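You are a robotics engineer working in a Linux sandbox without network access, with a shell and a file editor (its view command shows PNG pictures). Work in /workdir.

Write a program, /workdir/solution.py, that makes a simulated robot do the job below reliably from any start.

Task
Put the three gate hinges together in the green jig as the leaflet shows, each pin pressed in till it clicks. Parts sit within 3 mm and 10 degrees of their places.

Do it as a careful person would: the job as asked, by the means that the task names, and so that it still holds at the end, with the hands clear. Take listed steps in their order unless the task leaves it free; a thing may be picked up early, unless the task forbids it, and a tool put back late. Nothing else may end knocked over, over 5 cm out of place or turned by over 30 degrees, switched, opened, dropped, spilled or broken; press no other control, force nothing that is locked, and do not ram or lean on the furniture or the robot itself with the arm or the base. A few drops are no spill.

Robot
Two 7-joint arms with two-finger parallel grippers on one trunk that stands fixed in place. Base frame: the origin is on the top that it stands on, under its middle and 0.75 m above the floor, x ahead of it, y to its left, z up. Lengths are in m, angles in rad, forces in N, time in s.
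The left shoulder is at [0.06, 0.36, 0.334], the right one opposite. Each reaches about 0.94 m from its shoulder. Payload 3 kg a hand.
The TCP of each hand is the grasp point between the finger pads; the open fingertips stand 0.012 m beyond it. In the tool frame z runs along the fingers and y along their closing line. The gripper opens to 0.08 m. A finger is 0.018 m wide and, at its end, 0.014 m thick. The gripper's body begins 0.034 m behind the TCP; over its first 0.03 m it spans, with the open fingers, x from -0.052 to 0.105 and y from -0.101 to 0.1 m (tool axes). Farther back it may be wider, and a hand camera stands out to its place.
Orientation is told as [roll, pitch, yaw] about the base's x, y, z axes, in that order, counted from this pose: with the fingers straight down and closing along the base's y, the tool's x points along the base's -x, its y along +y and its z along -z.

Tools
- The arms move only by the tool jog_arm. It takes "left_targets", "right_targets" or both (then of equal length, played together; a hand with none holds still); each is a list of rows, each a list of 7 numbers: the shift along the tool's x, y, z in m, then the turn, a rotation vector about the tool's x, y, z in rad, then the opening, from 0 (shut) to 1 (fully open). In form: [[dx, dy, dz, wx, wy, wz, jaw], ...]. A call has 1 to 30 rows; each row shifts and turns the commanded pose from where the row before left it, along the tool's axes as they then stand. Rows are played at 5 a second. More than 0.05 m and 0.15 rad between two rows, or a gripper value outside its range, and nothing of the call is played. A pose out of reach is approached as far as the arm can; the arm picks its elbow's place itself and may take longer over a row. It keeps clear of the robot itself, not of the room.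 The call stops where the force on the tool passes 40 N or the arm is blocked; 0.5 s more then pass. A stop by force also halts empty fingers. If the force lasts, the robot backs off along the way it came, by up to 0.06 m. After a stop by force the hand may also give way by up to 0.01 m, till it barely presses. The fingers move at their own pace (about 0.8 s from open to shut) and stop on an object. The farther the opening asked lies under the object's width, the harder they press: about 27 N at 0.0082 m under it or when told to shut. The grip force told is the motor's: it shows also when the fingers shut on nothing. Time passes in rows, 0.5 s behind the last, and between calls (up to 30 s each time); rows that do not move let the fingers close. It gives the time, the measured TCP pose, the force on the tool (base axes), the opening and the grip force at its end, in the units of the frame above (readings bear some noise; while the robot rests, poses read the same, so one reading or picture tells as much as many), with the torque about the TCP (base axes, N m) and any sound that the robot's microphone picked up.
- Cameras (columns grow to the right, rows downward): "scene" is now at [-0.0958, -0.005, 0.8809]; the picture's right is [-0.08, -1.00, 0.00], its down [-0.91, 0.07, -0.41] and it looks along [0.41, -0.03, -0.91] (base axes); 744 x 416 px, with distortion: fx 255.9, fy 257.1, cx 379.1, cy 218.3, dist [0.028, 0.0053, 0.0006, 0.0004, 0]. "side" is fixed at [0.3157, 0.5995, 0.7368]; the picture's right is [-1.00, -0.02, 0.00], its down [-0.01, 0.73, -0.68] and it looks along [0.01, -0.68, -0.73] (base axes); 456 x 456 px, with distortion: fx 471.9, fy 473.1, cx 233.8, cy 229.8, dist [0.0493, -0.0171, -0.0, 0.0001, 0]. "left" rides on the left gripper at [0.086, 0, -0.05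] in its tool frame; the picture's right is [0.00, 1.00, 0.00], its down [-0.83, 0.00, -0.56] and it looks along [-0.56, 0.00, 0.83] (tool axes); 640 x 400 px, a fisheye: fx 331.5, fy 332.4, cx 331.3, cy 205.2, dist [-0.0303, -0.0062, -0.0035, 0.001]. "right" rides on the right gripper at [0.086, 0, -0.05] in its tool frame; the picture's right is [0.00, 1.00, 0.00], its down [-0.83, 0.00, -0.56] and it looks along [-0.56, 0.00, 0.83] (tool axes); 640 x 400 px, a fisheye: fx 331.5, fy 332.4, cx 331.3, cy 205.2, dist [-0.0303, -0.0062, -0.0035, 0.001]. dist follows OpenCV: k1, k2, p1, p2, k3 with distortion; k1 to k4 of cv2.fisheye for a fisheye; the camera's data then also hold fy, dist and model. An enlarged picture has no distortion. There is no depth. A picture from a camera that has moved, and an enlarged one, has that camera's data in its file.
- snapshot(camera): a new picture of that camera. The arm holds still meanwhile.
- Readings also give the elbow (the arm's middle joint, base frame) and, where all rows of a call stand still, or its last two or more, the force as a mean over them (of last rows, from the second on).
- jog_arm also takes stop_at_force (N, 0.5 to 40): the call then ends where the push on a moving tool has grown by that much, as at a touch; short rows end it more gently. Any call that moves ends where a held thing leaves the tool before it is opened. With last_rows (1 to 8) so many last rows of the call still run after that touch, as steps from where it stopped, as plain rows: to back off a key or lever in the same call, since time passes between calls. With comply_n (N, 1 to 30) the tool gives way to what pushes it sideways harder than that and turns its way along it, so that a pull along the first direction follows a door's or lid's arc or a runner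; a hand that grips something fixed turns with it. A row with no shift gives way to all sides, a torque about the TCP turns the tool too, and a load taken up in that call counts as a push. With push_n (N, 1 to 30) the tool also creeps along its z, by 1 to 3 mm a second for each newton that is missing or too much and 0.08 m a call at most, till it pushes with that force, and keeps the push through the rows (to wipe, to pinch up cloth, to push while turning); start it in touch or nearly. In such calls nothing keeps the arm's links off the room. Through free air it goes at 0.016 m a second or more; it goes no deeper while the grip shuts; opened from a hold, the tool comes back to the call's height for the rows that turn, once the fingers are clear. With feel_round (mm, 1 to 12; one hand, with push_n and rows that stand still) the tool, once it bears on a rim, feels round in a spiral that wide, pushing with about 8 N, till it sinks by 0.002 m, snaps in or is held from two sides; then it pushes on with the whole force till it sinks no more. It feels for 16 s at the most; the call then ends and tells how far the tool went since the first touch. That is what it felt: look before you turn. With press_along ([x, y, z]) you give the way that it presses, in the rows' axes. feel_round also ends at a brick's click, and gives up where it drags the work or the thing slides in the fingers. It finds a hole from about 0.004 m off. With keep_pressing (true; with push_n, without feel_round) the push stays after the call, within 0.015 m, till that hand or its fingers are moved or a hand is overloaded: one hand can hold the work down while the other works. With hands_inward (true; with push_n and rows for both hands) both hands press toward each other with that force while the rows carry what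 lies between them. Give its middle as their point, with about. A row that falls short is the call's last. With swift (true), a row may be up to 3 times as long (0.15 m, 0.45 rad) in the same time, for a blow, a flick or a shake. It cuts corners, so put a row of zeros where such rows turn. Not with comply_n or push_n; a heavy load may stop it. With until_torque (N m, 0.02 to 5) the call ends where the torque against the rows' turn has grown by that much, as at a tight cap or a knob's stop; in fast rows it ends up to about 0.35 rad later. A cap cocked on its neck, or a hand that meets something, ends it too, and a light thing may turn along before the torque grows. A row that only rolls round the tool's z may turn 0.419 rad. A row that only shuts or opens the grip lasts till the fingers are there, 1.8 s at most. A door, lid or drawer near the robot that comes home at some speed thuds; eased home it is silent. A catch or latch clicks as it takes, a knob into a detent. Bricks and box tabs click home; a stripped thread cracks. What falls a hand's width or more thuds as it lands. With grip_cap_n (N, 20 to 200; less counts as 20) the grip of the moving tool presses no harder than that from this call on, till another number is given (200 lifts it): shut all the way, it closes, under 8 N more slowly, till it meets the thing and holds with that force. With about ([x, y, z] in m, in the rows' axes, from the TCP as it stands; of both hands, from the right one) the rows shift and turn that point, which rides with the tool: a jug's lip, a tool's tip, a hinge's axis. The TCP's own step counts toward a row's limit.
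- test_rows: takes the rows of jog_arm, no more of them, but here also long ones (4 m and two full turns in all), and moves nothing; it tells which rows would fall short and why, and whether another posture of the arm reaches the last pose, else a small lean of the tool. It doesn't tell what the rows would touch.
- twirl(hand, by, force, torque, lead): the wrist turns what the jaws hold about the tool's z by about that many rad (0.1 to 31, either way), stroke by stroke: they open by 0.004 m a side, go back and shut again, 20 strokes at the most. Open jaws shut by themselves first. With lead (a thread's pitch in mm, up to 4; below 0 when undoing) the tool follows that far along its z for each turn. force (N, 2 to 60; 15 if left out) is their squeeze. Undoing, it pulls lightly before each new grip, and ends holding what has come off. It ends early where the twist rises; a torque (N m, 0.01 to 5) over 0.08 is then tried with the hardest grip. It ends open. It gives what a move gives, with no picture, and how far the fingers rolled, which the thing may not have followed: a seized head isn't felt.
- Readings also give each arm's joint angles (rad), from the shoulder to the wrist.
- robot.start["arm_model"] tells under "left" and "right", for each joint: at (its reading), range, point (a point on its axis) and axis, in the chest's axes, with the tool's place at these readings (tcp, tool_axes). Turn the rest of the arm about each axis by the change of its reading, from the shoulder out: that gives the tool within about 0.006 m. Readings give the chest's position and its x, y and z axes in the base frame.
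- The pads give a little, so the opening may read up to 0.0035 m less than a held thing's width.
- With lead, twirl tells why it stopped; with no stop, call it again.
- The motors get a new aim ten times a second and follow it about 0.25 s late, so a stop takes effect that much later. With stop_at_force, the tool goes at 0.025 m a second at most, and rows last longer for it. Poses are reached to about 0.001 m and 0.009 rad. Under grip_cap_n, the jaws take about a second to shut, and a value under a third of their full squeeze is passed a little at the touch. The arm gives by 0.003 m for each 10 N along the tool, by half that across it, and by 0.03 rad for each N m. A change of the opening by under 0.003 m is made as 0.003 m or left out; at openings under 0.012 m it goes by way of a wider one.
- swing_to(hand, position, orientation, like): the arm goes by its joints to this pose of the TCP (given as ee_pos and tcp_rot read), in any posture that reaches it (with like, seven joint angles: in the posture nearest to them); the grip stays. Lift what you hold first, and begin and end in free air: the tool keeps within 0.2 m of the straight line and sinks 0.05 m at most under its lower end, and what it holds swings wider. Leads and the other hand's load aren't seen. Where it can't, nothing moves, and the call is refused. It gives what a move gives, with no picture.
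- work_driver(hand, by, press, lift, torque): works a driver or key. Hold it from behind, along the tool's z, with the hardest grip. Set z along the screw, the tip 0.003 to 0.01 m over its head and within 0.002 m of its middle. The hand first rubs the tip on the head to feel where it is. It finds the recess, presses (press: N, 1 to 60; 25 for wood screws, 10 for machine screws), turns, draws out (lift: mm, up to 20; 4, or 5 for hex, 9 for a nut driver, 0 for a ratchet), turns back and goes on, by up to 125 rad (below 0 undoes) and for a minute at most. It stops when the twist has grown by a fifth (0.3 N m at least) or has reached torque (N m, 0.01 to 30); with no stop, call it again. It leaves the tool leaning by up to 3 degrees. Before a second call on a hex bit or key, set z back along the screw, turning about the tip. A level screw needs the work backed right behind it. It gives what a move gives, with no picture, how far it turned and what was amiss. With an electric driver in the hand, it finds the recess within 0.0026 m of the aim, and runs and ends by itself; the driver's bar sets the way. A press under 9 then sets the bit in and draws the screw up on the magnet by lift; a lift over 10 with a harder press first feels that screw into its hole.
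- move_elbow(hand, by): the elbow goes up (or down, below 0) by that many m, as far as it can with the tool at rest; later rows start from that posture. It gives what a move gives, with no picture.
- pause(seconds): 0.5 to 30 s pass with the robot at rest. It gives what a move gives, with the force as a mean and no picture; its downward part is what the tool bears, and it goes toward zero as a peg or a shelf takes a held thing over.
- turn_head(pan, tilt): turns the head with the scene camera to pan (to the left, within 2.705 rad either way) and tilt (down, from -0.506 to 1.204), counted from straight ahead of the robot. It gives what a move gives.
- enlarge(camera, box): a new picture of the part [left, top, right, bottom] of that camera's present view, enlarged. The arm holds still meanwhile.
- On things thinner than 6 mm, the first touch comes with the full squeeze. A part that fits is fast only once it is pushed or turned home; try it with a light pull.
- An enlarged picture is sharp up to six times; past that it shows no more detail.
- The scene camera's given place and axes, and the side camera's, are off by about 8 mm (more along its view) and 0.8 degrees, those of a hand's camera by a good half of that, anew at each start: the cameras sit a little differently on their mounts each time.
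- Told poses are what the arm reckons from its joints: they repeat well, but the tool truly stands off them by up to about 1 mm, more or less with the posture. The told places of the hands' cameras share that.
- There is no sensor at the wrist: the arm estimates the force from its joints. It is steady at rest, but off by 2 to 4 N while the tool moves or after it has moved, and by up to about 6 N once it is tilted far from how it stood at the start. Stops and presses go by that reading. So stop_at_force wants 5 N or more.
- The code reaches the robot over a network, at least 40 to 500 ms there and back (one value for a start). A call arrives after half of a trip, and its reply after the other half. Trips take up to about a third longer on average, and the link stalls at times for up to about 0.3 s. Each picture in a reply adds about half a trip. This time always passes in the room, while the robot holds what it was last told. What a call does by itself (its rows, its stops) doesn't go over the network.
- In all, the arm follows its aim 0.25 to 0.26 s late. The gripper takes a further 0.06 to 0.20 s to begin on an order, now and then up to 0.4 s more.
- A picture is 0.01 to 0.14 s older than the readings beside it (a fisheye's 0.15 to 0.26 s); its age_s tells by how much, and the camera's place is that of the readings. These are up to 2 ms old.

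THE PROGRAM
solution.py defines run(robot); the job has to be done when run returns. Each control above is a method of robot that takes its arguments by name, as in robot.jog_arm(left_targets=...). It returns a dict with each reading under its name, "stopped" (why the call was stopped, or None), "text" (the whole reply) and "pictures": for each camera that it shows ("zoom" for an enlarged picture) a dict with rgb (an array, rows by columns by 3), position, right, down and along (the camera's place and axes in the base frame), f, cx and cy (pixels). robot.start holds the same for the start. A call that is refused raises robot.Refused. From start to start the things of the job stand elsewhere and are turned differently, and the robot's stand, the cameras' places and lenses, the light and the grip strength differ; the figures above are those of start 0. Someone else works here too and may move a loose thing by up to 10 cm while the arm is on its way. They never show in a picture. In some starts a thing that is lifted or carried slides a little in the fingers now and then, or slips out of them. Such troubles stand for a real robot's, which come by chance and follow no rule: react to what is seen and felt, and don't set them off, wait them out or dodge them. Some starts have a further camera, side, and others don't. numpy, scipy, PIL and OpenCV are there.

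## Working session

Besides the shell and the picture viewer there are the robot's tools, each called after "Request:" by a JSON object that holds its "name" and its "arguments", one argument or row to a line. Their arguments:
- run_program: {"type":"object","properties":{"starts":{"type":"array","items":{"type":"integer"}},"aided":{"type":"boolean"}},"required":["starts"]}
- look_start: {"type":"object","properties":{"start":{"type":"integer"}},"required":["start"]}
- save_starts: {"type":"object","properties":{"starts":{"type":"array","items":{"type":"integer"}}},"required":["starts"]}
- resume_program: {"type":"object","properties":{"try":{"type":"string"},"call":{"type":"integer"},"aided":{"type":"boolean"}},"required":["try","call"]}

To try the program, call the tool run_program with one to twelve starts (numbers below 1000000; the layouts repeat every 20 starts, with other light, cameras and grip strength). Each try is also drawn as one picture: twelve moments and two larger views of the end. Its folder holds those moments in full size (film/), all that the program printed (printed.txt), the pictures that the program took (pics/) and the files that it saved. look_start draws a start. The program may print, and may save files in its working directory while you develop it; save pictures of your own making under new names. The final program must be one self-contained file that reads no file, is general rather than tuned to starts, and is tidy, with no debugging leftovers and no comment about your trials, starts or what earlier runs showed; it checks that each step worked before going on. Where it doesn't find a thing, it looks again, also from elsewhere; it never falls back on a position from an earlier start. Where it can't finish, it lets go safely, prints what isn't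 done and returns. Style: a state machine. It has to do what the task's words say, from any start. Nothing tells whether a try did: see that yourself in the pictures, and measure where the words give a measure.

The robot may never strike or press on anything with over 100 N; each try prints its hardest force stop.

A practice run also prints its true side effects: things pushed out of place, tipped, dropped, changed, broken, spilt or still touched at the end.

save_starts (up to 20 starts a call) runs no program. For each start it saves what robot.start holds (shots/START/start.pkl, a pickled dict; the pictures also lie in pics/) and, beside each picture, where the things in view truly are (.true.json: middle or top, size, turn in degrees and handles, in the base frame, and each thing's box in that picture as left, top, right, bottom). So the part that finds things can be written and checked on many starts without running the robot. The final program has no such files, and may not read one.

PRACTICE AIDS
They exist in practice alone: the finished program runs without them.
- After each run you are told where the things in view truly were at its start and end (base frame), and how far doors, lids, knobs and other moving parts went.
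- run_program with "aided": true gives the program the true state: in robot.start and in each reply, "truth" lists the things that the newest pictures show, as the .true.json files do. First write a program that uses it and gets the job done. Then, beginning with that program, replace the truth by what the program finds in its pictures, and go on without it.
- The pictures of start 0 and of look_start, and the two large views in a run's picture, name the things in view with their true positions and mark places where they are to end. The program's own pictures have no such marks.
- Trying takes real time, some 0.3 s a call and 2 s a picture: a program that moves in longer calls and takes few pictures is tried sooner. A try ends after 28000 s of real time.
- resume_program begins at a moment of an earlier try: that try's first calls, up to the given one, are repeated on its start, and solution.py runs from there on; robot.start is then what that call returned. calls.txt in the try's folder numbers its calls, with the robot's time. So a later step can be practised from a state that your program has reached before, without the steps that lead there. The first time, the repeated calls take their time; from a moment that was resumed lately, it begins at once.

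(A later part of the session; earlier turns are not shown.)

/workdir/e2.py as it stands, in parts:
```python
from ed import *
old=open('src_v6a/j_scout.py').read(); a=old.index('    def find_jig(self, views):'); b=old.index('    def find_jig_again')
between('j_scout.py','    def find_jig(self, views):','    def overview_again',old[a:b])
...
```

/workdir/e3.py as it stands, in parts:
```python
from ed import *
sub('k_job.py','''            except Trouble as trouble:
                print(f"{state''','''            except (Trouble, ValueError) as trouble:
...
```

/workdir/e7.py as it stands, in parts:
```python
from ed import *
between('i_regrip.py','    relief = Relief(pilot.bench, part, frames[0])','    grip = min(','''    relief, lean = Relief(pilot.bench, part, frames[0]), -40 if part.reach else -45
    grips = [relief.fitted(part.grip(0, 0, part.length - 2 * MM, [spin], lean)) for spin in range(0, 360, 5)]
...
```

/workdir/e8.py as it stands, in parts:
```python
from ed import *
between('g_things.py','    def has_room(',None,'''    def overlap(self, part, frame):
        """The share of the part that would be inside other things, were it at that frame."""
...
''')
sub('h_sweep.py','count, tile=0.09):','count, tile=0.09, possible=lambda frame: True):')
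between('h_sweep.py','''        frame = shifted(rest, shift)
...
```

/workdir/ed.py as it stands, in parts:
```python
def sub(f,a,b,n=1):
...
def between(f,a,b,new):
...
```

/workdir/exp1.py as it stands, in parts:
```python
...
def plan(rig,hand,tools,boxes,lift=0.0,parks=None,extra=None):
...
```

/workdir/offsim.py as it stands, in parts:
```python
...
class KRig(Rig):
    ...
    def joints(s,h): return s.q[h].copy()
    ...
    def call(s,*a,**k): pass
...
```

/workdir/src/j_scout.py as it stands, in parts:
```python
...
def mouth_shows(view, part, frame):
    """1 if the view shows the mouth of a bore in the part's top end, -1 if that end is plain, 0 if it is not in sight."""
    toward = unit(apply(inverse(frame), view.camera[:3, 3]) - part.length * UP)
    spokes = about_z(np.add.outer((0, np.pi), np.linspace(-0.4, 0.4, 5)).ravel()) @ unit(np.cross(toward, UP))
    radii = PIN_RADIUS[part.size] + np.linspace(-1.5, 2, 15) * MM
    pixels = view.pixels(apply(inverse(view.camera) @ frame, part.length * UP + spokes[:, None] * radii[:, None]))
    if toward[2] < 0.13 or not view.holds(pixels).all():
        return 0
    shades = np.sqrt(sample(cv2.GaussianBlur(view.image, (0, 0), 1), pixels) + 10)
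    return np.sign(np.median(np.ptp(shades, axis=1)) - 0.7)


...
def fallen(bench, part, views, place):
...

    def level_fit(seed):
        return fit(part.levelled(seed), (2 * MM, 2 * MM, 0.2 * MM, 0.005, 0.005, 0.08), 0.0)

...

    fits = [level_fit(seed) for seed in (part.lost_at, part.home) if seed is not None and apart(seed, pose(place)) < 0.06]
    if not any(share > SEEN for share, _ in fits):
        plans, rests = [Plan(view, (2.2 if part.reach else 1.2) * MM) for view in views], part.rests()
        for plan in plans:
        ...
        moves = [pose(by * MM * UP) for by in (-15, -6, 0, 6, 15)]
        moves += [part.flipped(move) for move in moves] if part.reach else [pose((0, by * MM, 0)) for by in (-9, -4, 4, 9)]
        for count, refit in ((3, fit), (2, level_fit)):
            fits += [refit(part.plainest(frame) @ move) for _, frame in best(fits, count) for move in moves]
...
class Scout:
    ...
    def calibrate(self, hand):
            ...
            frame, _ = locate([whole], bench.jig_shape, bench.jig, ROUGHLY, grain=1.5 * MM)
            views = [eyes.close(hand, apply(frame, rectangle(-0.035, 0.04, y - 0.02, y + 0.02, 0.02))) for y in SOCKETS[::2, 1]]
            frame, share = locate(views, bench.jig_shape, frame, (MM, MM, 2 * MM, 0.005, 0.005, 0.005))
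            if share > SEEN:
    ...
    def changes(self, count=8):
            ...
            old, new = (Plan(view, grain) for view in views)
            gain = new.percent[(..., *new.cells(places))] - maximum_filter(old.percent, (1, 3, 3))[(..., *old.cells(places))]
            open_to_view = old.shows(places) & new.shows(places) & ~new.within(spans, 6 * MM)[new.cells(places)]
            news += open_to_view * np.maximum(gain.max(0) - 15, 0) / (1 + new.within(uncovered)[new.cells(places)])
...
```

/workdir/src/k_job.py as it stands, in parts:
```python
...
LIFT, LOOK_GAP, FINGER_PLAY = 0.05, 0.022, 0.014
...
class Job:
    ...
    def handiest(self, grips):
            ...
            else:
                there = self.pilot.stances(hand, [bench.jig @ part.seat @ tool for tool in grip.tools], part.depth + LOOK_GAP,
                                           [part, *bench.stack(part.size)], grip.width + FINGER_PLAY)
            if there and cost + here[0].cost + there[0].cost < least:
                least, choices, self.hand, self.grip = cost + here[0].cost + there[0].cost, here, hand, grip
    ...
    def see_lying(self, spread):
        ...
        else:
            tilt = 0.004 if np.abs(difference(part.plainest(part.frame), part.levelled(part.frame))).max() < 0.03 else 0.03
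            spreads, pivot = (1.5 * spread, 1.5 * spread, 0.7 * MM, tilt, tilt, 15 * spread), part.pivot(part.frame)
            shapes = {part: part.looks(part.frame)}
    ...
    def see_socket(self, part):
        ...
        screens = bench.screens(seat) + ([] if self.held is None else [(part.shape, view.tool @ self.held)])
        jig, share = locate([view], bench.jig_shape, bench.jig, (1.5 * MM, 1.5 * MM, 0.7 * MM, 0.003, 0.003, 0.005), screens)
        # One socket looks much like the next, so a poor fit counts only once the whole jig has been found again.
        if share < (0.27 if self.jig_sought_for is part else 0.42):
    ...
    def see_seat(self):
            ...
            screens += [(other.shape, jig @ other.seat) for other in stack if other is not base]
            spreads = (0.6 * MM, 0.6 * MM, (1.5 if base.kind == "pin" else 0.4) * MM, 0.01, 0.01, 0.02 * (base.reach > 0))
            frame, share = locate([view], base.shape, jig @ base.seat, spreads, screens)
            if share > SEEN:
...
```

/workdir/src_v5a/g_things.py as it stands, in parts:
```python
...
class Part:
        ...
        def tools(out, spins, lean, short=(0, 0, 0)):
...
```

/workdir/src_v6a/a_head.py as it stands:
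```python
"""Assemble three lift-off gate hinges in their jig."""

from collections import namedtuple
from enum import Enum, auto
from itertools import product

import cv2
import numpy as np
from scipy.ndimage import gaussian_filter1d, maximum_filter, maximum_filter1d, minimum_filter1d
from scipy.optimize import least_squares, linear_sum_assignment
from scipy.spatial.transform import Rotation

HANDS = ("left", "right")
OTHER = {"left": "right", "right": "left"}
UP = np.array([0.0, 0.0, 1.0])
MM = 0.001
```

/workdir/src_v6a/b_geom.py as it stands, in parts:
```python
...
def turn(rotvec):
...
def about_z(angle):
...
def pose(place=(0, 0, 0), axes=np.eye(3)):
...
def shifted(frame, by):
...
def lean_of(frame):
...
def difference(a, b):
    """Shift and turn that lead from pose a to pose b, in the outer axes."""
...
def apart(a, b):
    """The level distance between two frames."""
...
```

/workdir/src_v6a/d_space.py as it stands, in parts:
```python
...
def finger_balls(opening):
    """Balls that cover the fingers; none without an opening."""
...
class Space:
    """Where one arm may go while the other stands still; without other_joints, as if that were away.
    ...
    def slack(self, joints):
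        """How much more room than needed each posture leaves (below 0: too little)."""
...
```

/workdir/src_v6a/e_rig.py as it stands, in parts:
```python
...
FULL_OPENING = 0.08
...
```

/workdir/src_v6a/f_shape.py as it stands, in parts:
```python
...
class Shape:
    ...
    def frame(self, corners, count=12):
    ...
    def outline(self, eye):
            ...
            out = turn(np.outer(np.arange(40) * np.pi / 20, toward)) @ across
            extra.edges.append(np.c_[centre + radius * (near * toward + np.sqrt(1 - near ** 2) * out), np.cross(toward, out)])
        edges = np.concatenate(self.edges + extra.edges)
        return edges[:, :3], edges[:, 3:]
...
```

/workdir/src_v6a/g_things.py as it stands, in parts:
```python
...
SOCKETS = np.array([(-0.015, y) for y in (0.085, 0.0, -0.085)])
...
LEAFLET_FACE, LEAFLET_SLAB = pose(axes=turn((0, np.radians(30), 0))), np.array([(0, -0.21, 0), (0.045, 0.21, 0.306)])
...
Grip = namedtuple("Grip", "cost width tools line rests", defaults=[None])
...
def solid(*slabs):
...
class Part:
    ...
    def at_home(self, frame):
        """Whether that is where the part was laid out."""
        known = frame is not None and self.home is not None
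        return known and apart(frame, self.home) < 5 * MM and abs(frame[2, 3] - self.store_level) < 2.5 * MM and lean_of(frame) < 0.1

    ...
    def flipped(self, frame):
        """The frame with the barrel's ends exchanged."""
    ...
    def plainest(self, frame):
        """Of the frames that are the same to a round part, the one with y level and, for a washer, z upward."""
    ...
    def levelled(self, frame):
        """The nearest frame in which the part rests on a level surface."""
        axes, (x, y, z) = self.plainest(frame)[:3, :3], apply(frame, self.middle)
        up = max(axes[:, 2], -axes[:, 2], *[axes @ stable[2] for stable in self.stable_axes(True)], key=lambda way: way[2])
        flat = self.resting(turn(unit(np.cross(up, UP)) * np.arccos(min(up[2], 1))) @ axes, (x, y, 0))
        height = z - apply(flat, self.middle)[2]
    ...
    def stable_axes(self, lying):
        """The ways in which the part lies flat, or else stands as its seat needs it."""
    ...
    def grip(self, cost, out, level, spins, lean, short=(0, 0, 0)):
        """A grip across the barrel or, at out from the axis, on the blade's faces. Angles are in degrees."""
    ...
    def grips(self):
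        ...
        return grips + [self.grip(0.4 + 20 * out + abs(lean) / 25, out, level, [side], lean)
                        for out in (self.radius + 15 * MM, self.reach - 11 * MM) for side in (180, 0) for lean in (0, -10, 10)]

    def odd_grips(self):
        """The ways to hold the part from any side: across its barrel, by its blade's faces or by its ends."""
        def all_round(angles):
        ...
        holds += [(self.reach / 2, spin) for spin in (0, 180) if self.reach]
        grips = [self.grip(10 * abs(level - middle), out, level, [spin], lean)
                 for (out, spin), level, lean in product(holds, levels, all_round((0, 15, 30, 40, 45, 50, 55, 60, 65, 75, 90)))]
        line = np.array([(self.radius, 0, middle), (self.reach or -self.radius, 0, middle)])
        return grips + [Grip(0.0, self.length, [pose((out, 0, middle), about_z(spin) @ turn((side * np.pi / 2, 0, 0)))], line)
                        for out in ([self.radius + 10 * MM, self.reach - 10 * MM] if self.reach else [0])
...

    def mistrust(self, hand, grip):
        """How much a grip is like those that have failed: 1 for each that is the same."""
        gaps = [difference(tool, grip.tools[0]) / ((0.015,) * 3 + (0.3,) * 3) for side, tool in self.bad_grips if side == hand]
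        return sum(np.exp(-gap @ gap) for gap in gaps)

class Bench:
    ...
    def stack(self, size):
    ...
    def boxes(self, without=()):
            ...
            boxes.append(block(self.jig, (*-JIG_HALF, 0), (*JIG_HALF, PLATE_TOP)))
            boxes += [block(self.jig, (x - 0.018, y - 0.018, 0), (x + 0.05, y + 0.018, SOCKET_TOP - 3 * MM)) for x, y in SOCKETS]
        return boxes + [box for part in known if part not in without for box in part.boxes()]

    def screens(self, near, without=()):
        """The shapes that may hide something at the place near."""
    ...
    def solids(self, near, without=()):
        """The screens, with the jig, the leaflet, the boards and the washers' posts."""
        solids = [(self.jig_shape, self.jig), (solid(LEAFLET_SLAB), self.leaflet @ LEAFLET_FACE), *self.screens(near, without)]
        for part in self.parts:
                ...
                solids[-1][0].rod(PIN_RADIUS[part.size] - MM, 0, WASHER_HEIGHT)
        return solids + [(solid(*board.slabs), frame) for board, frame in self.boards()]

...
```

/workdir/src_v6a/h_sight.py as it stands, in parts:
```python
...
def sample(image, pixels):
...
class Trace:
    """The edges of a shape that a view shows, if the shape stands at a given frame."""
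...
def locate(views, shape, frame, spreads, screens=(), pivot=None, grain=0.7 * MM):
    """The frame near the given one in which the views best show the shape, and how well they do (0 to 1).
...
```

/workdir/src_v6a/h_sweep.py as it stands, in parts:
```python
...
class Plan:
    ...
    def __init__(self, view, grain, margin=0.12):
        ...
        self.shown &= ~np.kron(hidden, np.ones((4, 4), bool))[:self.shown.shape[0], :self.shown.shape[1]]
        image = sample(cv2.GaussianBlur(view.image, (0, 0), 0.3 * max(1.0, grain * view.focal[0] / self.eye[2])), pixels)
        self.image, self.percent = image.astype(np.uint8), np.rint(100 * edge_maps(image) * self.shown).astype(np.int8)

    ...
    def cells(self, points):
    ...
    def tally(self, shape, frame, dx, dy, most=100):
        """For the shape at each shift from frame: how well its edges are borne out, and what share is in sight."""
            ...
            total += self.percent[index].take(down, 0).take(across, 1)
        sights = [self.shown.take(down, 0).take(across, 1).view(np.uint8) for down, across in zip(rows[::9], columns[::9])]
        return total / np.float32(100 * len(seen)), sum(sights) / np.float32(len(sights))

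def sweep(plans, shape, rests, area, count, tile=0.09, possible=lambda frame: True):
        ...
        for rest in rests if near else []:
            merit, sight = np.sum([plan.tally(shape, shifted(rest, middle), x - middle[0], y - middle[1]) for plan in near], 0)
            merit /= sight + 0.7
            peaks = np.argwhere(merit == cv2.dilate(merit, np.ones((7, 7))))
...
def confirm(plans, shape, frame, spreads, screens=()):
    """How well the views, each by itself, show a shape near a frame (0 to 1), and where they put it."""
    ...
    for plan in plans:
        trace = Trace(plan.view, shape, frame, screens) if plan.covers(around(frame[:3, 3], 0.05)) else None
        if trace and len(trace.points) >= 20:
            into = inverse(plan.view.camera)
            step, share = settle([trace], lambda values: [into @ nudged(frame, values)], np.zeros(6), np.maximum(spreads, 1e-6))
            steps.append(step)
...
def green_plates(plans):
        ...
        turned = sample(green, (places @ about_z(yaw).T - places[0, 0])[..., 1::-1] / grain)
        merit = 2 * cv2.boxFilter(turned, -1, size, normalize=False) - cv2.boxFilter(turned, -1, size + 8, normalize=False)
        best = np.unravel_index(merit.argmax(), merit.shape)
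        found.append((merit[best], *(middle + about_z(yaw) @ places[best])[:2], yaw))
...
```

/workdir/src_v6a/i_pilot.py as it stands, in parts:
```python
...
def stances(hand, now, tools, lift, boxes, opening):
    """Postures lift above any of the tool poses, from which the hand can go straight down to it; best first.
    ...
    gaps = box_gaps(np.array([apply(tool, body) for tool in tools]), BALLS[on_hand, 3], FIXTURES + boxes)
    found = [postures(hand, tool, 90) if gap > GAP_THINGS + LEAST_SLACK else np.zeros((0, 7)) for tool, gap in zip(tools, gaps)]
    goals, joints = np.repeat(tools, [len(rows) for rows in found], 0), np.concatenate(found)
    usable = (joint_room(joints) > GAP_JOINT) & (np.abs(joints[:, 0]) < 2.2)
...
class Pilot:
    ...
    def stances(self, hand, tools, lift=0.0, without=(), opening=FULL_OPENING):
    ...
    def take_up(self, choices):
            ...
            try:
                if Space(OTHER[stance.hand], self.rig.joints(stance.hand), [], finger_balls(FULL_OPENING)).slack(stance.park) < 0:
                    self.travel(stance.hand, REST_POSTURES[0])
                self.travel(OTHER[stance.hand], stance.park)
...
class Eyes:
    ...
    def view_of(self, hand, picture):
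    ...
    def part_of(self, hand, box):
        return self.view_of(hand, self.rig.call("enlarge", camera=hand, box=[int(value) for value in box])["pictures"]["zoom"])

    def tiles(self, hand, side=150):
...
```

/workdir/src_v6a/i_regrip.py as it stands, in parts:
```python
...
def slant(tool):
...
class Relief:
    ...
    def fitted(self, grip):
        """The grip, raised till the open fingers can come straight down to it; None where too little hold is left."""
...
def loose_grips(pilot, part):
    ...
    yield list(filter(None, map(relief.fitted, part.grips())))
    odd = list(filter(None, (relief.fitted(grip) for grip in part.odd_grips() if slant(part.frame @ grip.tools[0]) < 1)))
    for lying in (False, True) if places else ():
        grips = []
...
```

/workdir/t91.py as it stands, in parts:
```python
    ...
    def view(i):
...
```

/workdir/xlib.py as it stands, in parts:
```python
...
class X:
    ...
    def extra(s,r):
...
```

```bash
cd /workdir && cp -r src src_v6b && cat > e4.py <<'E'
from ed import *
sub('f_shape.py','''            extra.edges.append(np.c_[centre + radius * (near * toward + np.sqrt(1 - near ** 2) * out), np.cross(toward, out)])
''','''            rim = centre + radius * (near * toward + np.sqrt(1 - near ** 2) * out)
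            extra.edges.append(np.c_[rim, np.cross(toward, out)])
''')
sub('g_things.py','''        known = frame is not None and self.home is not None
        return known and apart(frame, self.home) < 5 * MM and''','''        if frame is None or self.home is None:
            return False
        return apart(frame, self.home) < 5 * MM and''')
sub('g_things.py','''        up = max(axes[:, 2], -axes[:, 2], *[axes @ stable[2] for stable in self.stable_axes(True)], key=lambda way: way[2])
''','''        ups = [axes[:, 2], -axes[:, 2]] + [axes @ stable[2] for stable in self.stable_axes(True)]
        up = max(ups, key=lambda way: way[2])
''')
sub('g_things.py','''self.reach - 11 * MM) for side in (180, 0)''','''self.reach - 11 * MM)
                        for side in (180, 0)''')
sub('g_things.py','''        grips = [self.grip(10 * abs(level - middle), out, level, [spin], lean)
                 for (out, spin), level, lean in product(holds, levels, all_round((0, 15, 30, 40, 45, 50, 55, 60, 65, 75, 90)))]
''','''        leans = all_round((0, 15, 30, 40, 45, 50, 55, 60, 65, 75, 90))
        grips = [self.grip(10 * abs(level - middle), out, level, [spin], lean)
                 for (out, spin), level, lean in product(holds, levels, leans)]
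''')
between('g_things.py','        return grips + [Grip(0.0, self.length,','    def mistrust','''        tools = [pose((out, 0, middle), about_z(spin) @ turn((side * np.pi / 2, 0, 0)))
                 for out in ([self.radius + 10 * MM, self.reach - 10 * MM] if self.reach else [0])
                 for spin, side in product(np.radians(range(0, 360, 10)), (-1, 1))]
        return grips + [Grip(0.0, self.length, [tool], line) for tool in tools]

''')
sub('g_things.py','''(0.3,) * 3) for side, tool in self.bad_grips''','''(0.3,) * 3)
                for side, tool in self.bad_grips''')
sub('g_things.py','''SOCKET_TOP - 3 * MM)) for x, y in SOCKETS]''','''SOCKET_TOP - 3 * MM))
                      for x, y in SOCKETS]''')
sub('g_things.py',''', self.leaflet @ LEAFLET_FACE), *self.screens(near, without)]''',''', self.leaflet @ LEAFLET_FACE)]''')
sub('g_things.py','''        return solids + [(solid(''','''        return solids + self.screens(near, without) + [(solid(''')
sub('h_sweep.py','''        image = sample(cv2.GaussianBlur(view.image, (0, 0), 0.3 * max(1.0, grain * view.focal[0] / self.eye[2])), pixels)
''','''        blur = 0.3 * max(1.0, grain * view.focal[0] / self.eye[2])
        image = sample(cv2.GaussianBlur(view.image, (0, 0), blur), pixels)
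''')
sub('h_sweep.py','''.view(np.uint8) for down, across''','''.view(np.uint8)
                  for down, across''')
sub('h_sweep.py','''            merit, sight = np.sum([plan.tally(shape, shifted(rest, middle), x - middle[0], y - middle[1]) for plan in near], 0)
''','''            tallies = [plan.tally(shape, shifted(rest, middle), x - middle[0], y - middle[1]) for plan in near]
            merit, sight = np.sum(tallies, 0)
''')
sub('h_sweep.py','''np.zeros(6), np.maximum(spreads, 1e-6))''','''np.zeros(6), spreads + 1e-6)''')
sub('h_sweep.py','''        merit = 2 * cv2.boxFilter(turned, -1, size, normalize=False) - cv2.boxFilter(turned, -1, size + 8, normalize=False)
''','''        inside, with_border = (cv2.boxFilter(turned, -1, size + border, normalize=False) for border in (0, 8))
        merit = 2 * inside - with_border
''')
sub('i_pilot.py','''np.zeros((0, 7)) for tool, gap''','''np.zeros((0, 7))
             for tool, gap''')
sub('i_pilot.py','''                if Space(OTHER[stance.hand], self.rig.joints(stance.hand), [], finger_balls(FULL_OPENING)).slack(stance.park) < 0:
''','''                space = Space(OTHER[stance.hand], self.rig.joints(stance.hand), [], finger_balls(FULL_OPENING))
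                if space.slack(stance.park) < 0:
''')
sub('i_pilot.py','''        return self.view_of(hand, self.rig.call("enlarge", camera=hand, box=[int(value) for value in box])["pictures"]["zoom"])
''','''        reply = self.rig.call("enlarge", camera=hand, box=[int(value) for value in box])
        return self.view_of(hand, reply["pictures"]["zoom"])
''')
sub('i_regrip.py','''    odd = list(filter(None, (relief.fitted(grip) for grip in part.odd_grips() if slant(part.frame @ grip.tools[0]) < 1)))
''','''    steep = [grip for grip in part.odd_grips() if slant(part.frame @ grip.tools[0]) < 1]
    odd = list(filter(None, map(relief.fitted, steep)))
''')
sub('j_scout.py','''"""1 if the view shows the mouth of a bore in the part's top end, -1 if that end is plain, 0 if it is not in sight."""''','''"""1 if the view shows the mouth of a bore in the part's top end, -1 if that end is plain, 0 if it is hidden."""''')
sub('j_scout.py','''    fits = [level_fit(seed) for seed in (part.lost_at, part.home) if seed is not None and apart(seed, pose(place)) < 0.06]
''','''    fits = [level_fit(seed) for seed in (part.lost_at, part.home)
            if seed is not None and apart(seed, pose(place)) < 0.06]
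''')
sub('j_scout.py','''        moves += [part.flipped(move) for move in moves] if part.reach else [pose((0, by * MM, 0)) for by in (-9, -4, 4, 9)]
''','''        sideways = [pose((0, by * MM, 0)) for by in (-9, -4, 4, 9)]
        moves += [part.flipped(move) for move in moves] if part.reach else sideways
''')
sub('j_scout.py','''y + 0.02, 0.02))) for y in''','''y + 0.02, 0.02)))
                     for y in''')
sub('j_scout.py','''            gain = new.percent[(..., *new.cells(places))] - maximum_filter(old.percent, (1, 3, 3))[(..., *old.cells(places))]
''','''            old_edges = maximum_filter(old.percent, (1, 3, 3))[(..., *old.cells(places))]
            gain = new.percent[(..., *new.cells(places))] - old_edges
''')
sub('k_job.py','''                there = self.pilot.stances(hand, [bench.jig @ part.seat @ tool for tool in grip.tools], part.depth + LOOK_GAP,
                                           [part, *bench.stack(part.size)], grip.width + FINGER_PLAY)
''','''                tools, without = [bench.jig @ part.seat @ tool for tool in grip.tools], [part, *bench.stack(part.size)]
                there = self.pilot.stances(hand, tools, part.depth + LOOK_GAP, without, grip.width + FINGER_PLAY)
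''')
sub('k_job.py','''            tilt = 0.004 if np.abs(difference(part.plainest(part.frame), part.levelled(part.frame))).max() < 0.03 else 0.03
''','''            level = np.abs(difference(part.plainest(part.frame), part.levelled(part.frame))).max() < 0.03
            tilt = 0.004 if level else 0.03
''')
sub('k_job.py','''        jig, share = locate([view], bench.jig_shape, bench.jig, (1.5 * MM, 1.5 * MM, 0.7 * MM, 0.003, 0.003, 0.005), screens)
''','''        spreads = (1.5 * MM, 1.5 * MM, 0.7 * MM, 0.003, 0.003, 0.005)
        jig, share = locate([view], bench.jig_shape, bench.jig, spreads, screens)
''')
sub('k_job.py','''            spreads = (0.6 * MM, 0.6 * MM, (1.5 if base.kind == "pin" else 0.4) * MM, 0.01, 0.01, 0.02 * (base.reach > 0))
''','''            upward = (1.5 if base.kind == "pin" else 0.4) * MM
            spreads = (0.6 * MM, 0.6 * MM, upward, 0.01, 0.01, 0.02 * (base.reach > 0))
''')
sub('a_head.py','''"""Assemble three lift-off gate hinges in their jig."""''','''"""Assemble three lift-off gate hinges in their jig: lower leaves, pins, washers, upper leaves.

The hand cameras find each thing by fitting its edges. The state machine, Job, stands at the end of the file."""''')
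E
PYTHONPATH=. python3 e4.py; awk 'length>120{print FILENAME":"FNR": "$0}' src/[a-k]_*.py; grep -n "confirm(" src/*.py; ./build.sh src/[a-k]_*.py; python3 -c "import solution"; export OMP_NUM_THREADS=1; time (seq 0 19 | xargs -n10 -P2 python3 offsim.py)
```

```text
src/g_things.py:181:         return apart(frame, self.home) < 5 * MM and abs(frame[2, 3] - self.store_level) < 2.5 * MM and lean_of(frame) < 0.1
src/h_sweep.py:123:def confirm(plans, shape, frame, spreads, screens=()):
src/j_scout.py:20:        found.append(max((confirm(near, part.shape if part.reach else shape, frame @ standing(0, 0, 0, yaw),
10 19s swings 58 len 41 sing 0 famA 0
0 20s swings 59 len 56 sing 0 famA 0
11 11s swings 54 len 47 sing 0 famA 0
1 12s swings 49 len 44 sing 0 famA 0
12 11s swings 43 len 58 sing 0 famA 0
2 10s swings 48 len 41 sing 0 famA 0
3 21s swings 58 len 54 sing 0 famA 0 slide:l
13 27s swings 54 len 45 sing 0 famA 0
4 16s swings 49 len 57 sing 0 famA 0
14 11s swings 50 len 43 sing 0 famA 0 slide:l
5 14s swings 51 len 55 sing 0 famA 0
15 18s swings 57 len 54 sing 0 famA 0 l1:r1.4 s14 slide:l
16 9s swings 46 len 38 sing 0 famA 0
17 13s swings 51 len 37 sing 0 famA 0
18 16s swings 43 len 44 sing 0 famA 0
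6 45s swings 66 len 71 sing 0 famA 0 l1:r1.8 s8 slide:r w0:!the right arm has no free wa
7 15s swings 51 len 48 sing 0 famA 0
19 23s swings 66 len 57 sing 0 famA 0 l1:r1.4 s14 slide:r
8 27s swings 63 len 45 sing 0 famA 0 w2:l1.1 s14
9 13s swings 49 len 35 sing 0 famA 0 slide:l
real	3m14.229s
user	5m45.735s
sys	0m5.176s
```

```bash
cd /workdir && cat > e5.py <<'E'
from ed import *
sub('g_things.py','''        return apart(frame, self.home) < 5 * MM and abs(frame[2, 3] - self.store_level) < 2.5 * MM and lean_of(frame) < 0.1
''','''        stands = abs(frame[2, 3] - self.store_level) < 2.5 * MM and lean_of(frame) < 0.1
        return stands and apart(frame, self.home) < 5 * MM
''')
sub('h_sweep.py','def confirm(plans, shape, frame, spreads, screens=()):','def confirm(plans, shape, frame, spreads):')
sub('h_sweep.py','Trace(plan.view, shape, frame, screens)','Trace(plan.view, shape, frame, ())')
E
PYTHONPATH=. python3 e5.py; ./build.sh src/[a-k]_*.py; python3 -c "import solution"; cp -r src src_v7; rm -rf runs/027*/pics
```

```text
(no output)
```

Request:
{"name": "run_program", "arguments": {
  "starts": [200,201,202,203,204,205,206,207]
}}

```text
start 200: the program ran to its end; ended at 553 s after 392 calls; force stops 0; side effects: none; picture: runs/032_start200/film.png
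truly, at the start (base frame, m): hinge jig middle [0.299, -0.034, 0.014], turned -21.0 degrees; small lower leaf middle [0.23, 0.148, 0.032], turned -95.0 degrees; small nylon washer middle [0.211, -0.421, 0.023], turned -101.0 degrees; small upper leaf middle [0.374, 0.277, 0.039], turned -95.0 degrees; medium lower leaf middle [0.245, 0.287, 0.036], turned -95.0 degrees; medium nylon washer middle [0.234, -0.303, 0.023], turned -101.0 degrees; medium upper leaf middle [0.365, 0.207, 0.043], turned -95.0 degrees; large lower leaf middle [0.243, 0.217, 0.039], turned -95.0 degrees; large nylon washer middle [0.223, -0.362, 0.023], turned -101.0 degrees; large upper leaf middle [0.356, 0.138, 0.048], turned -95.0 degrees; small hinge pin middle [0.301, -0.377, 0.037], turned -11.0 degrees; medium hinge pin middle [0.29, -0.436, 0.037], turned -11.0 degrees; large hinge pin middle [0.313, -0.318, 0.037], turned -11.0 degrees; hinge leaflet middle [0.58, -0.191, 0.133], turned -92.0 degrees; hinge leaf board middle [0.3, 0.212, 0.006], turned -95.0 degrees; hinge pin board middle [0.262, -0.369, 0.014], turned -101.0 degrees
truly, at the end (base frame, m): hinge jig middle [0.299, -0.034, 0.014], turned -21.0 degrees; small lower leaf middle [0.222, 0.002, 0.033], turned -22.0 degrees; small nylon washer middle [0.214, -0.017, 0.057], turned -92.0 degrees; small upper leaf middle [0.207, -0.038, 0.087], turned -21.0 degrees; medium lower leaf middle [0.303, -0.025, 0.037], turned -21.0 degrees; medium nylon washer middle [0.295, -0.047, 0.064], turned -72.0 degrees; medium upper leaf middle [0.286, -0.071, 0.098], turned -21.0 degrees; large lower leaf middle [0.384, -0.053, 0.04], turned -21.0 degrees; large nylon washer middle [0.373, -0.079, 0.071], turned -90.0 degrees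; large upper leaf middle [0.363, -0.106, 0.109], turned -21.0 degrees; small hinge pin middle [0.215, -0.018, 0.058], turned -11.0 degrees; medium hinge pin middle [0.295, -0.048, 0.065], turned -161.0 degrees; large hinge pin middle [0.374, -0.079, 0.072], turned -2.0 degrees
truly, parts that move: brown mailer left front ear turns from 90 (shut) to 0 (open) degrees: -0 at the start, -0 to -0 on the way, -0 at the end; brown mailer left outer wall turns from 90 (shut) to 0 (open) degrees: -0 at the start, -0 to -0 on the way, -0 at the end; brown mailer front wall turns from 90 (shut) to 0 (open) degrees: 0 at the start, 0 to 0 on the way, 0 at the end; brown mailer left inner wall turns from 90 (shut) to 0 (open) degrees: 0 at the start, 0 to 0 on the way, 0 at the end
All three hinges are together.

start 201: the program ran to its end; ended at 477 s after 395 calls; force stops 0; side effects: none; picture: runs/032_start201/film.png
truly, at the start (base frame, m): hinge jig middle [0.255, -0.033, 0.014], turned 86.0 degrees; small lower leaf middle [0.239, 0.196, 0.032], turned -96.0 degrees; small nylon washer middle [0.292, -0.36, 0.023], turned -81.0 degrees; small upper leaf middle [0.385, 0.323, 0.039], turned -96.0 degrees; medium lower leaf middle [0.256, 0.335, 0.036], turned -96.0 degrees; medium nylon washer middle [0.275, -0.241, 0.023], turned -81.0 degrees; medium upper leaf middle [0.375, 0.253, 0.043], turned -96.0 degrees; large lower leaf middle [0.253, 0.265, 0.039], turned -96.0 degrees; large nylon washer middle [0.284, -0.301, 0.023], turned -81.0 degrees; large upper leaf middle [0.365, 0.184, 0.048], turned -96.0 degrees; small hinge pin middle [0.363, -0.289, 0.037], turned 9.0 degrees; medium hinge pin middle [0.372, -0.348, 0.037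], turned 9.0 degrees; large hinge pin middle [0.354, -0.229, 0.037], turned 9.0 degrees; hinge leaflet middle [0.552, 0.033, 0.133], turned -88.0 degrees; hinge pin board middle [0.323, -0.295, 0.014], turned -81.0 degrees; hinge leaf board middle [0.31, 0.26, 0.006], turned -96.0 degrees
truly, at the end (base frame, m): hinge jig middle [0.255, -0.033, 0.014], turned 86.0 degrees; small lower leaf middle [0.243, -0.117, 0.033], turned 86.0 degrees; small nylon washer middle [0.264, -0.119, 0.057], turned -64.0 degrees; small upper leaf middle [0.286, -0.12, 0.086], turned 87.0 degrees; medium lower leaf middle [0.245, -0.032, 0.037], turned 87.0 degrees; medium nylon washer middle [0.27, -0.034, 0.064], turned -65.0 degrees; medium upper leaf middle [0.295, -0.036, 0.098], turned 86.0 degrees; large lower leaf middle [0.247, 0.053, 0.04], turned 86.0 degrees; large nylon washer middle [0.275, 0.051, 0.071], turned -65.0 degrees; large upper leaf middle [0.304, 0.049, 0.109], turned 87.0 degrees; small hinge pin middle [0.264, -0.119, 0.058], turned 6.0 degrees; medium hinge pin middle [0.27, -0.034, 0.065], turned 6.0 degrees; large hinge pin middle [0.275, 0.051, 0.072], turned 27.0 degrees
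grasp: the part slipped out of the fingers
All three hinges are together.

start 202: the program ran to its end; ended at 470 s after 380 calls; force stops 0; side effects: none; picture: runs/032_start202/film.png
truly, at the start (base frame, m): hinge jig middle [0.316, -0.022, 0.014], turned -14.0 degrees; small lower leaf middle [0.235, 0.187, 0.032], turned -97.0 degrees; small nylon washer middle [0.254, -0.326, 0.023], turned -99.0 degrees; small upper leaf middle [0.383, 0.31, 0.039], turned -97.0 degrees; medium lower leaf middle [0.254, 0.325, 0.036], turned -97.0 degrees; medium nylon washer middle [0.273, -0.207, 0.023], turned -99.0 degrees; medium upper leaf middle [0.371, 0.241, 0.043], turned -97.0 degrees; large lower leaf middle [0.25, 0.255, 0.039], turned -97.0 degrees; large nylon washer middle [0.264, -0.267, 0.023], turned -99.0 degrees; large upper leaf middle [0.36, 0.172, 0.048], turned -97.0 degrees; small hinge pin middle [0.343, -0.279, 0.037], turned -9.0 degrees; medium hinge pin middle [0.333, -0.339, 0.037], turned -9.0 degrees; large hinge pin middle [0.352, -0.22, 0.037], turned -9.0 degrees; hinge leaflet middle [0.584, -0.038, 0.133], turned -87.0 degrees; hinge leaf board middle [0.306, 0.249, 0.006], turned -97.0 degrees; hinge pin board middle [0.303, -0.273, 0.014], turned -99.0 degrees
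truly, at the end (base frame, m): hinge jig middle [0.316, -0.022, 0.014], turned -14.0 degrees; small lower leaf middle [0.235, 0.005, 0.033], turned -14.0 degrees; small nylon washer middle [0.23, -0.016, 0.057], turned -106.0 degrees; small upper leaf middle [0.225, -0.037, 0.087], turned -14.0 degrees; medium lower leaf middle [0.318, -0.013, 0.037], turned -13.0 degrees; medium nylon washer middle [0.313, -0.037, 0.064], turned -104.0 degrees; medium upper leaf middle [0.307, -0.063, 0.097], turned -14.0 degrees; large lower leaf middle [0.401, -0.03, 0.04], turned -14.0 degrees; large nylon washer middle [0.395, -0.058, 0.071], turned -83.0 degrees; large upper leaf middle [0.388, -0.086, 0.109], turned -14.0 degrees; small hinge pin middle [0.23, -0.016, 0.058], turned -14.0 degrees; medium hinge pin middle [0.313, -0.037, 0.065], turned 7.0 degrees; large hinge pin middle [0.395, -0.058, 0.072], turned 6.0 degrees
All three hinges are together.

start 203: the program ran to its end; ended at 649 s after 390 calls; force stops 0; side effects: none; picture: runs/032_start203/film.png
truly, at the start (base frame, m): hinge jig middle [0.268, -0.075, 0.014], turned -5.0 degrees; small lower leaf middle [0.231, 0.106, 0.032], turned -95.0 degrees; small nylon washer middle [0.21, -0.411, 0.023], turned -85.0 degrees; small upper leaf middle [0.375, 0.235, 0.039], turned -95.0 degrees; medium lower leaf middle [0.246, 0.246, 0.036], turned -95.0 degrees; medium nylon washer middle [0.2, -0.291, 0.023], turned -85.0 degrees; medium upper leaf middle [0.366, 0.165, 0.043], turned -95.0 degrees; large lower leaf middle [0.244, 0.176, 0.039], turned -95.0 degrees; large nylon washer middle [0.205, -0.351, 0.023], turned -85.0 degrees; large upper leaf middle [0.356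, 0.096, 0.048], turned -95.0 degrees; small hinge pin middle [0.285, -0.345, 0.037], turned 5.0 degrees; medium hinge pin middle [0.29, -0.405, 0.037], turned 5.0 degrees; large hinge pin middle [0.28, -0.285, 0.037], turned 5.0 degrees; hinge leaflet middle [0.541, -0.084, 0.133], turned -92.0 degrees; hinge leaf board middle [0.3, 0.171, 0.006], turned -95.0 degrees; hinge pin board middle [0.245, -0.348, 0.014], turned -85.0 degrees
truly, at the end (base frame, m): hinge jig middle [0.268, -0.075, 0.014], turned -5.0 degrees; small lower leaf middle [0.184, -0.062, 0.033], turned -4.0 degrees; small nylon washer middle [0.182, -0.083, 0.057], turned -81.0 degrees; small upper leaf middle [0.181, -0.105, 0.086], turned -4.0 degrees; medium lower leaf middle [0.269, -0.065, 0.037], turned -4.0 degrees; medium nylon washer middle [0.268, -0.09, 0.064], turned -100.0 degrees; medium upper leaf middle [0.266, -0.115, 0.098], turned -5.0 degrees; large lower leaf middle [0.355, -0.069, 0.04], turned -5.0 degrees; large nylon washer middle [0.352, -0.097, 0.071], turned -120.0 degrees; large upper leaf middle [0.35, -0.126, 0.109], turned -5.0 degrees; small hinge pin middle [0.182, -0.084, 0.058], turned 10.0 degrees; medium hinge pin middle [0.268, -0.09, 0.065], turned 10.0 degrees; large hinge pin middle [0.352, -0.097, 0.072], turned 30.0 degrees
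All three hinges are together.

start 204: the program ran to its end; ended at 610 s after 374 calls; force stops 0; side effects: none; picture: runs/032_start204/film.png
truly, at the start (base frame, m): hinge jig middle [0.27, -0.046, 0.014], turned 37.0 degrees; small lower leaf middle [0.237, 0.197, 0.032], turned -91.0 degrees; small nylon washer middle [0.306, -0.41, 0.023], turned -56.0 degrees; small upper leaf middle [0.373, 0.334, 0.039], turned -91.0 degrees; medium lower leaf middle [0.244, 0.337, 0.036], turned -91.0 degrees; medium nylon washer middle [0.239, -0.311, 0.023], turned -56.0 degrees; medium upper leaf middle [0.368, 0.264, 0.043], turned -91.0 degrees; large lower leaf middle [0.246, 0.267, 0.039], turned -91.0 degrees; large nylon washer middle [0.272, -0.361, 0.023], turned -56.0 degrees; large upper leaf middle [0.363, 0.195, 0.048], turned -91.0 degrees; small hinge pin middle [0.338, -0.315, 0.037], turned 34.0 degrees; medium hinge pin middle [0.372, -0.365, 0.037], turned 34.0 degrees; large hinge pin middle [0.305, -0.266, 0.037], turned 34.0 degrees; hinge leaflet middle [0.58, -0.09, 0.133], turned -97.0 degrees; hinge leaf board middle [0.303, 0.266, 0.006], turned -91.0 degrees; hinge pin board middle [0.305, -0.338, 0.014], turned -56.0 degrees
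truly, at the end (base frame, m): hinge jig middle [0.27, -0.046, 0.014], turned 37.0 degrees; small lower leaf middle [0.198, -0.092, 0.033], turned 36.0 degrees; small nylon washer middle [0.21, -0.109, 0.057], turned -49.0 degrees; small upper leaf middle [0.223, -0.126, 0.086], turned 37.0 degrees; medium lower leaf middle [0.265, -0.038, 0.037], turned 36.0 degrees; medium nylon washer middle [0.28, -0.058, 0.064], turned -28.0 degrees; medium upper leaf middle [0.294, -0.079, 0.098], turned 37.0 degrees; large lower leaf middle [0.331, 0.015, 0.04], turned 36.0 degrees; large nylon washer middle [0.348, -0.008, 0.071], turned -29.0 degrees; large upper leaf middle [0.365, -0.031, 0.109], turned 36.0 degrees; small hinge pin middle [0.21, -0.109, 0.058], turned 20.0 degrees; medium hinge pin middle [0.279, -0.058, 0.065], turned 40.0 degrees; large hinge pin middle [0.348, -0.008, 0.072], turned 60.0 degrees
All three hinges are together.

start 205: the program ran to its end; ended at 621 s after 471 calls; force stops 0; side effects: none; picture: runs/032_start205/film.png
truly, at the start (base frame, m): hinge jig middle [0.24, -0.015, 0.014], turned 78.0 degrees; small lower leaf middle [0.251, 0.18, 0.032], turned -90.0 degrees; small nylon washer middle [0.263, -0.394, 0.023], turned -67.0 degrees; small upper leaf middle [0.384, 0.32, 0.039], turned -90.0 degrees; medium lower leaf middle [0.254, 0.32, 0.036], turned -90.0 degrees; medium nylon washer middle [0.216, -0.284, 0.023], turned -67.0 degrees; medium upper leaf middle [0.38, 0.25, 0.043], turned -90.0 degrees; large lower leaf middle [0.258, 0.25, 0.039], turned -90.0 degrees; large nylon washer middle [0.24, -0.339, 0.023], turned -67.0 degrees; large upper leaf middle [0.377, 0.18, 0.048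], turned -90.0 degrees; small hinge pin middle [0.313, -0.307, 0.037], turned 23.0 degrees; medium hinge pin middle [0.337, -0.362, 0.037], turned 23.0 degrees; large hinge pin middle [0.289, -0.252, 0.037], turned 23.0 degrees; hinge leaflet middle [0.572, 0.079, 0.133], turned -94.0 degrees; hinge leaf board middle [0.315, 0.25, 0.006], turned -90.0 degrees
truly, at the end (base frame, m): hinge jig middle [0.24, -0.015, 0.014], turned 78.0 degrees; small lower leaf middle [0.216, -0.097, 0.033], turned 78.0 degrees; small nylon washer middle [0.236, -0.101, 0.057], turned -59.0 degrees; small upper leaf middle [0.258, -0.106, 0.086], turned 78.0 degrees; medium lower leaf middle [0.23, -0.013, 0.037], turned 78.0 degrees; medium nylon washer middle [0.254, -0.019, 0.064], turned -18.0 degrees; medium upper leaf middle [0.279, -0.024, 0.098], turned 78.0 degrees; large lower leaf middle [0.245, 0.071, 0.04], turned 78.0 degrees; large nylon washer middle [0.273, 0.064, 0.071], turned -139.0 degrees; large upper leaf middle [0.301, 0.058, 0.109], turned 78.0 degrees; small hinge pin middle [0.237, -0.101, 0.058], turned 33.0 degrees; medium hinge pin middle [0.254, -0.018, 0.065], turned 31.0 degrees; large hinge pin middle [0.273, 0.064, 0.072], turned 51.0 degrees
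carry: the part slipped out of the fingers
All three hinges are together.

start 206: the program ran to its end; ended at 662 s after 417 calls; force stops 0; side effects: none; picture: runs/032_start206/film.png
truly, at the start (base frame, m): hinge jig middle [0.205, -0.073, 0.014], turned -20.0 degrees; small lower leaf middle [0.14, 0.11, 0.032], turned -95.0 degrees; small nylon washer middle [0.18, -0.437, 0.023], turned -94.0 degrees; small upper leaf middle [0.284, 0.239, 0.039], turned -95.0 degrees; medium lower leaf middle [0.155, 0.249, 0.036], turned -95.0 degrees; medium nylon washer middle [0.187, -0.318, 0.023], turned -94.0 degrees; medium upper leaf middle [0.275, 0.169, 0.043], turned -95.0 degrees; large lower leaf middle [0.153, 0.179, 0.039], turned -95.0 degrees; large nylon washer middle [0.184, -0.377, 0.023], turned -94.0 degrees; large upper leaf middle [0.266, 0.1, 0.048], turned -95.0 degrees; small hinge pin middle [0.264, -0.382, 0.037], turned -4.0 degrees; medium hinge pin middle [0.26, -0.442, 0.037], turned -4.0 degrees; large hinge pin middle [0.267, -0.322, 0.037], turned -4.0 degrees; hinge leaflet middle [0.473, -0.101, 0.133], turned -91.0 degrees; hinge leaf board middle [0.21, 0.175, 0.006], turned -95.0 degrees; hinge pin board middle [0.224, -0.38, 0.014], turned -94.0 degrees
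truly, at the end (base frame, m): hinge jig middle [0.205, -0.073, 0.014], turned -20.0 degrees; small lower leaf middle [0.128, -0.038, 0.033], turned -20.0 degrees; small nylon washer middle [0.12, -0.058, 0.057], turned -88.0 degrees; small upper leaf middle [0.113, -0.079, 0.086], turned -20.0 degrees; medium lower leaf middle [0.209, -0.063, 0.037], turned -20.0 degrees; medium nylon washer middle [0.201, -0.087, 0.064], turned -165.0 degrees; medium upper leaf middle [0.192, -0.11, 0.098], turned -20.0 degrees; large lower leaf middle [0.289, -0.09, 0.04], turned -19.0 degrees; large nylon washer middle [0.281, -0.116, 0.071], turned -105.0 degrees; large upper leaf middle [0.27, -0.143, 0.109], turned -20.0 degrees; small hinge pin middle [0.12, -0.058, 0.058], turned -29.0 degrees; medium hinge pin middle [0.201, -0.087, 0.065], turned -94.0 degrees; large hinge pin middle [0.28, -0.116, 0.072], turned 6.0 degrees
approach: the right arm has no free way
All three hinges are together.

start 207: the program ran to its end; ended at 443 s after 373 calls; force stops 0; side effects: none; picture: runs/032_start207/film.png
truly, at the start (base frame, m): hinge jig middle [0.317, -0.014, 0.014], turned 80.0 degrees; small lower leaf middle [0.229, 0.222, 0.032], turned -102.0 degrees; small nylon washer middle [0.226, -0.374, 0.023], turned -87.0 degrees; small upper leaf middle [0.388, 0.331, 0.039], turned -102.0 degrees; medium lower leaf middle [0.261, 0.358, 0.036], turned -102.0 degrees; medium nylon washer middle [0.22, -0.254, 0.023], turned -87.0 degrees; medium upper leaf middle [0.37, 0.263, 0.043], turned -102.0 degrees; large lower leaf middle [0.25, 0.289, 0.039], turned -102.0 degrees; large nylon washer middle [0.223, -0.314, 0.023], turned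 -87.0 degrees; large upper leaf middle [0.352, 0.196, 0.048], turned -102.0 degrees; small hinge pin middle [0.303, -0.31, 0.037], turned 3.0 degrees; medium hinge pin middle [0.306, -0.37, 0.037], turned 3.0 degrees; large hinge pin middle [0.3, -0.25, 0.037], turned 3.0 degrees; hinge leaflet middle [0.566, -0.107, 0.133], turned -85.0 degrees; hinge leaf board middle [0.306, 0.277, 0.006], turned -102.0 degrees
truly, at the end (base frame, m): hinge jig middle [0.317, -0.015, 0.014], turned 80.0 degrees; small lower leaf middle [0.297, -0.098, 0.033], turned 81.0 degrees; small nylon washer middle [0.318, -0.101, 0.057], turned -77.0 degrees; small upper leaf middle [0.339, -0.105, 0.087], turned 80.0 degrees; medium lower leaf middle [0.307, -0.013, 0.037], turned 80.0 degrees; medium nylon washer middle [0.331, -0.017, 0.064], turned -58.0 degrees; medium upper leaf middle [0.356, -0.022, 0.098], turned 80.0 degrees; large lower leaf middle [0.319, 0.071, 0.04], turned 80.0 degrees; large nylon washer middle [0.347, 0.067, 0.071], turned -156.0 degrees; large upper leaf middle [0.375, 0.061, 0.109], turned 81.0 degrees; small hinge pin middle [0.318, -0.101, 0.058], turned 13.0 degrees; medium hinge pin middle [0.331, -0.017, 0.065], turned 12.0 degrees; large hinge pin middle [0.346, 0.066, 0.072], turned 33.0 degrees
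All three hinges are together.
```

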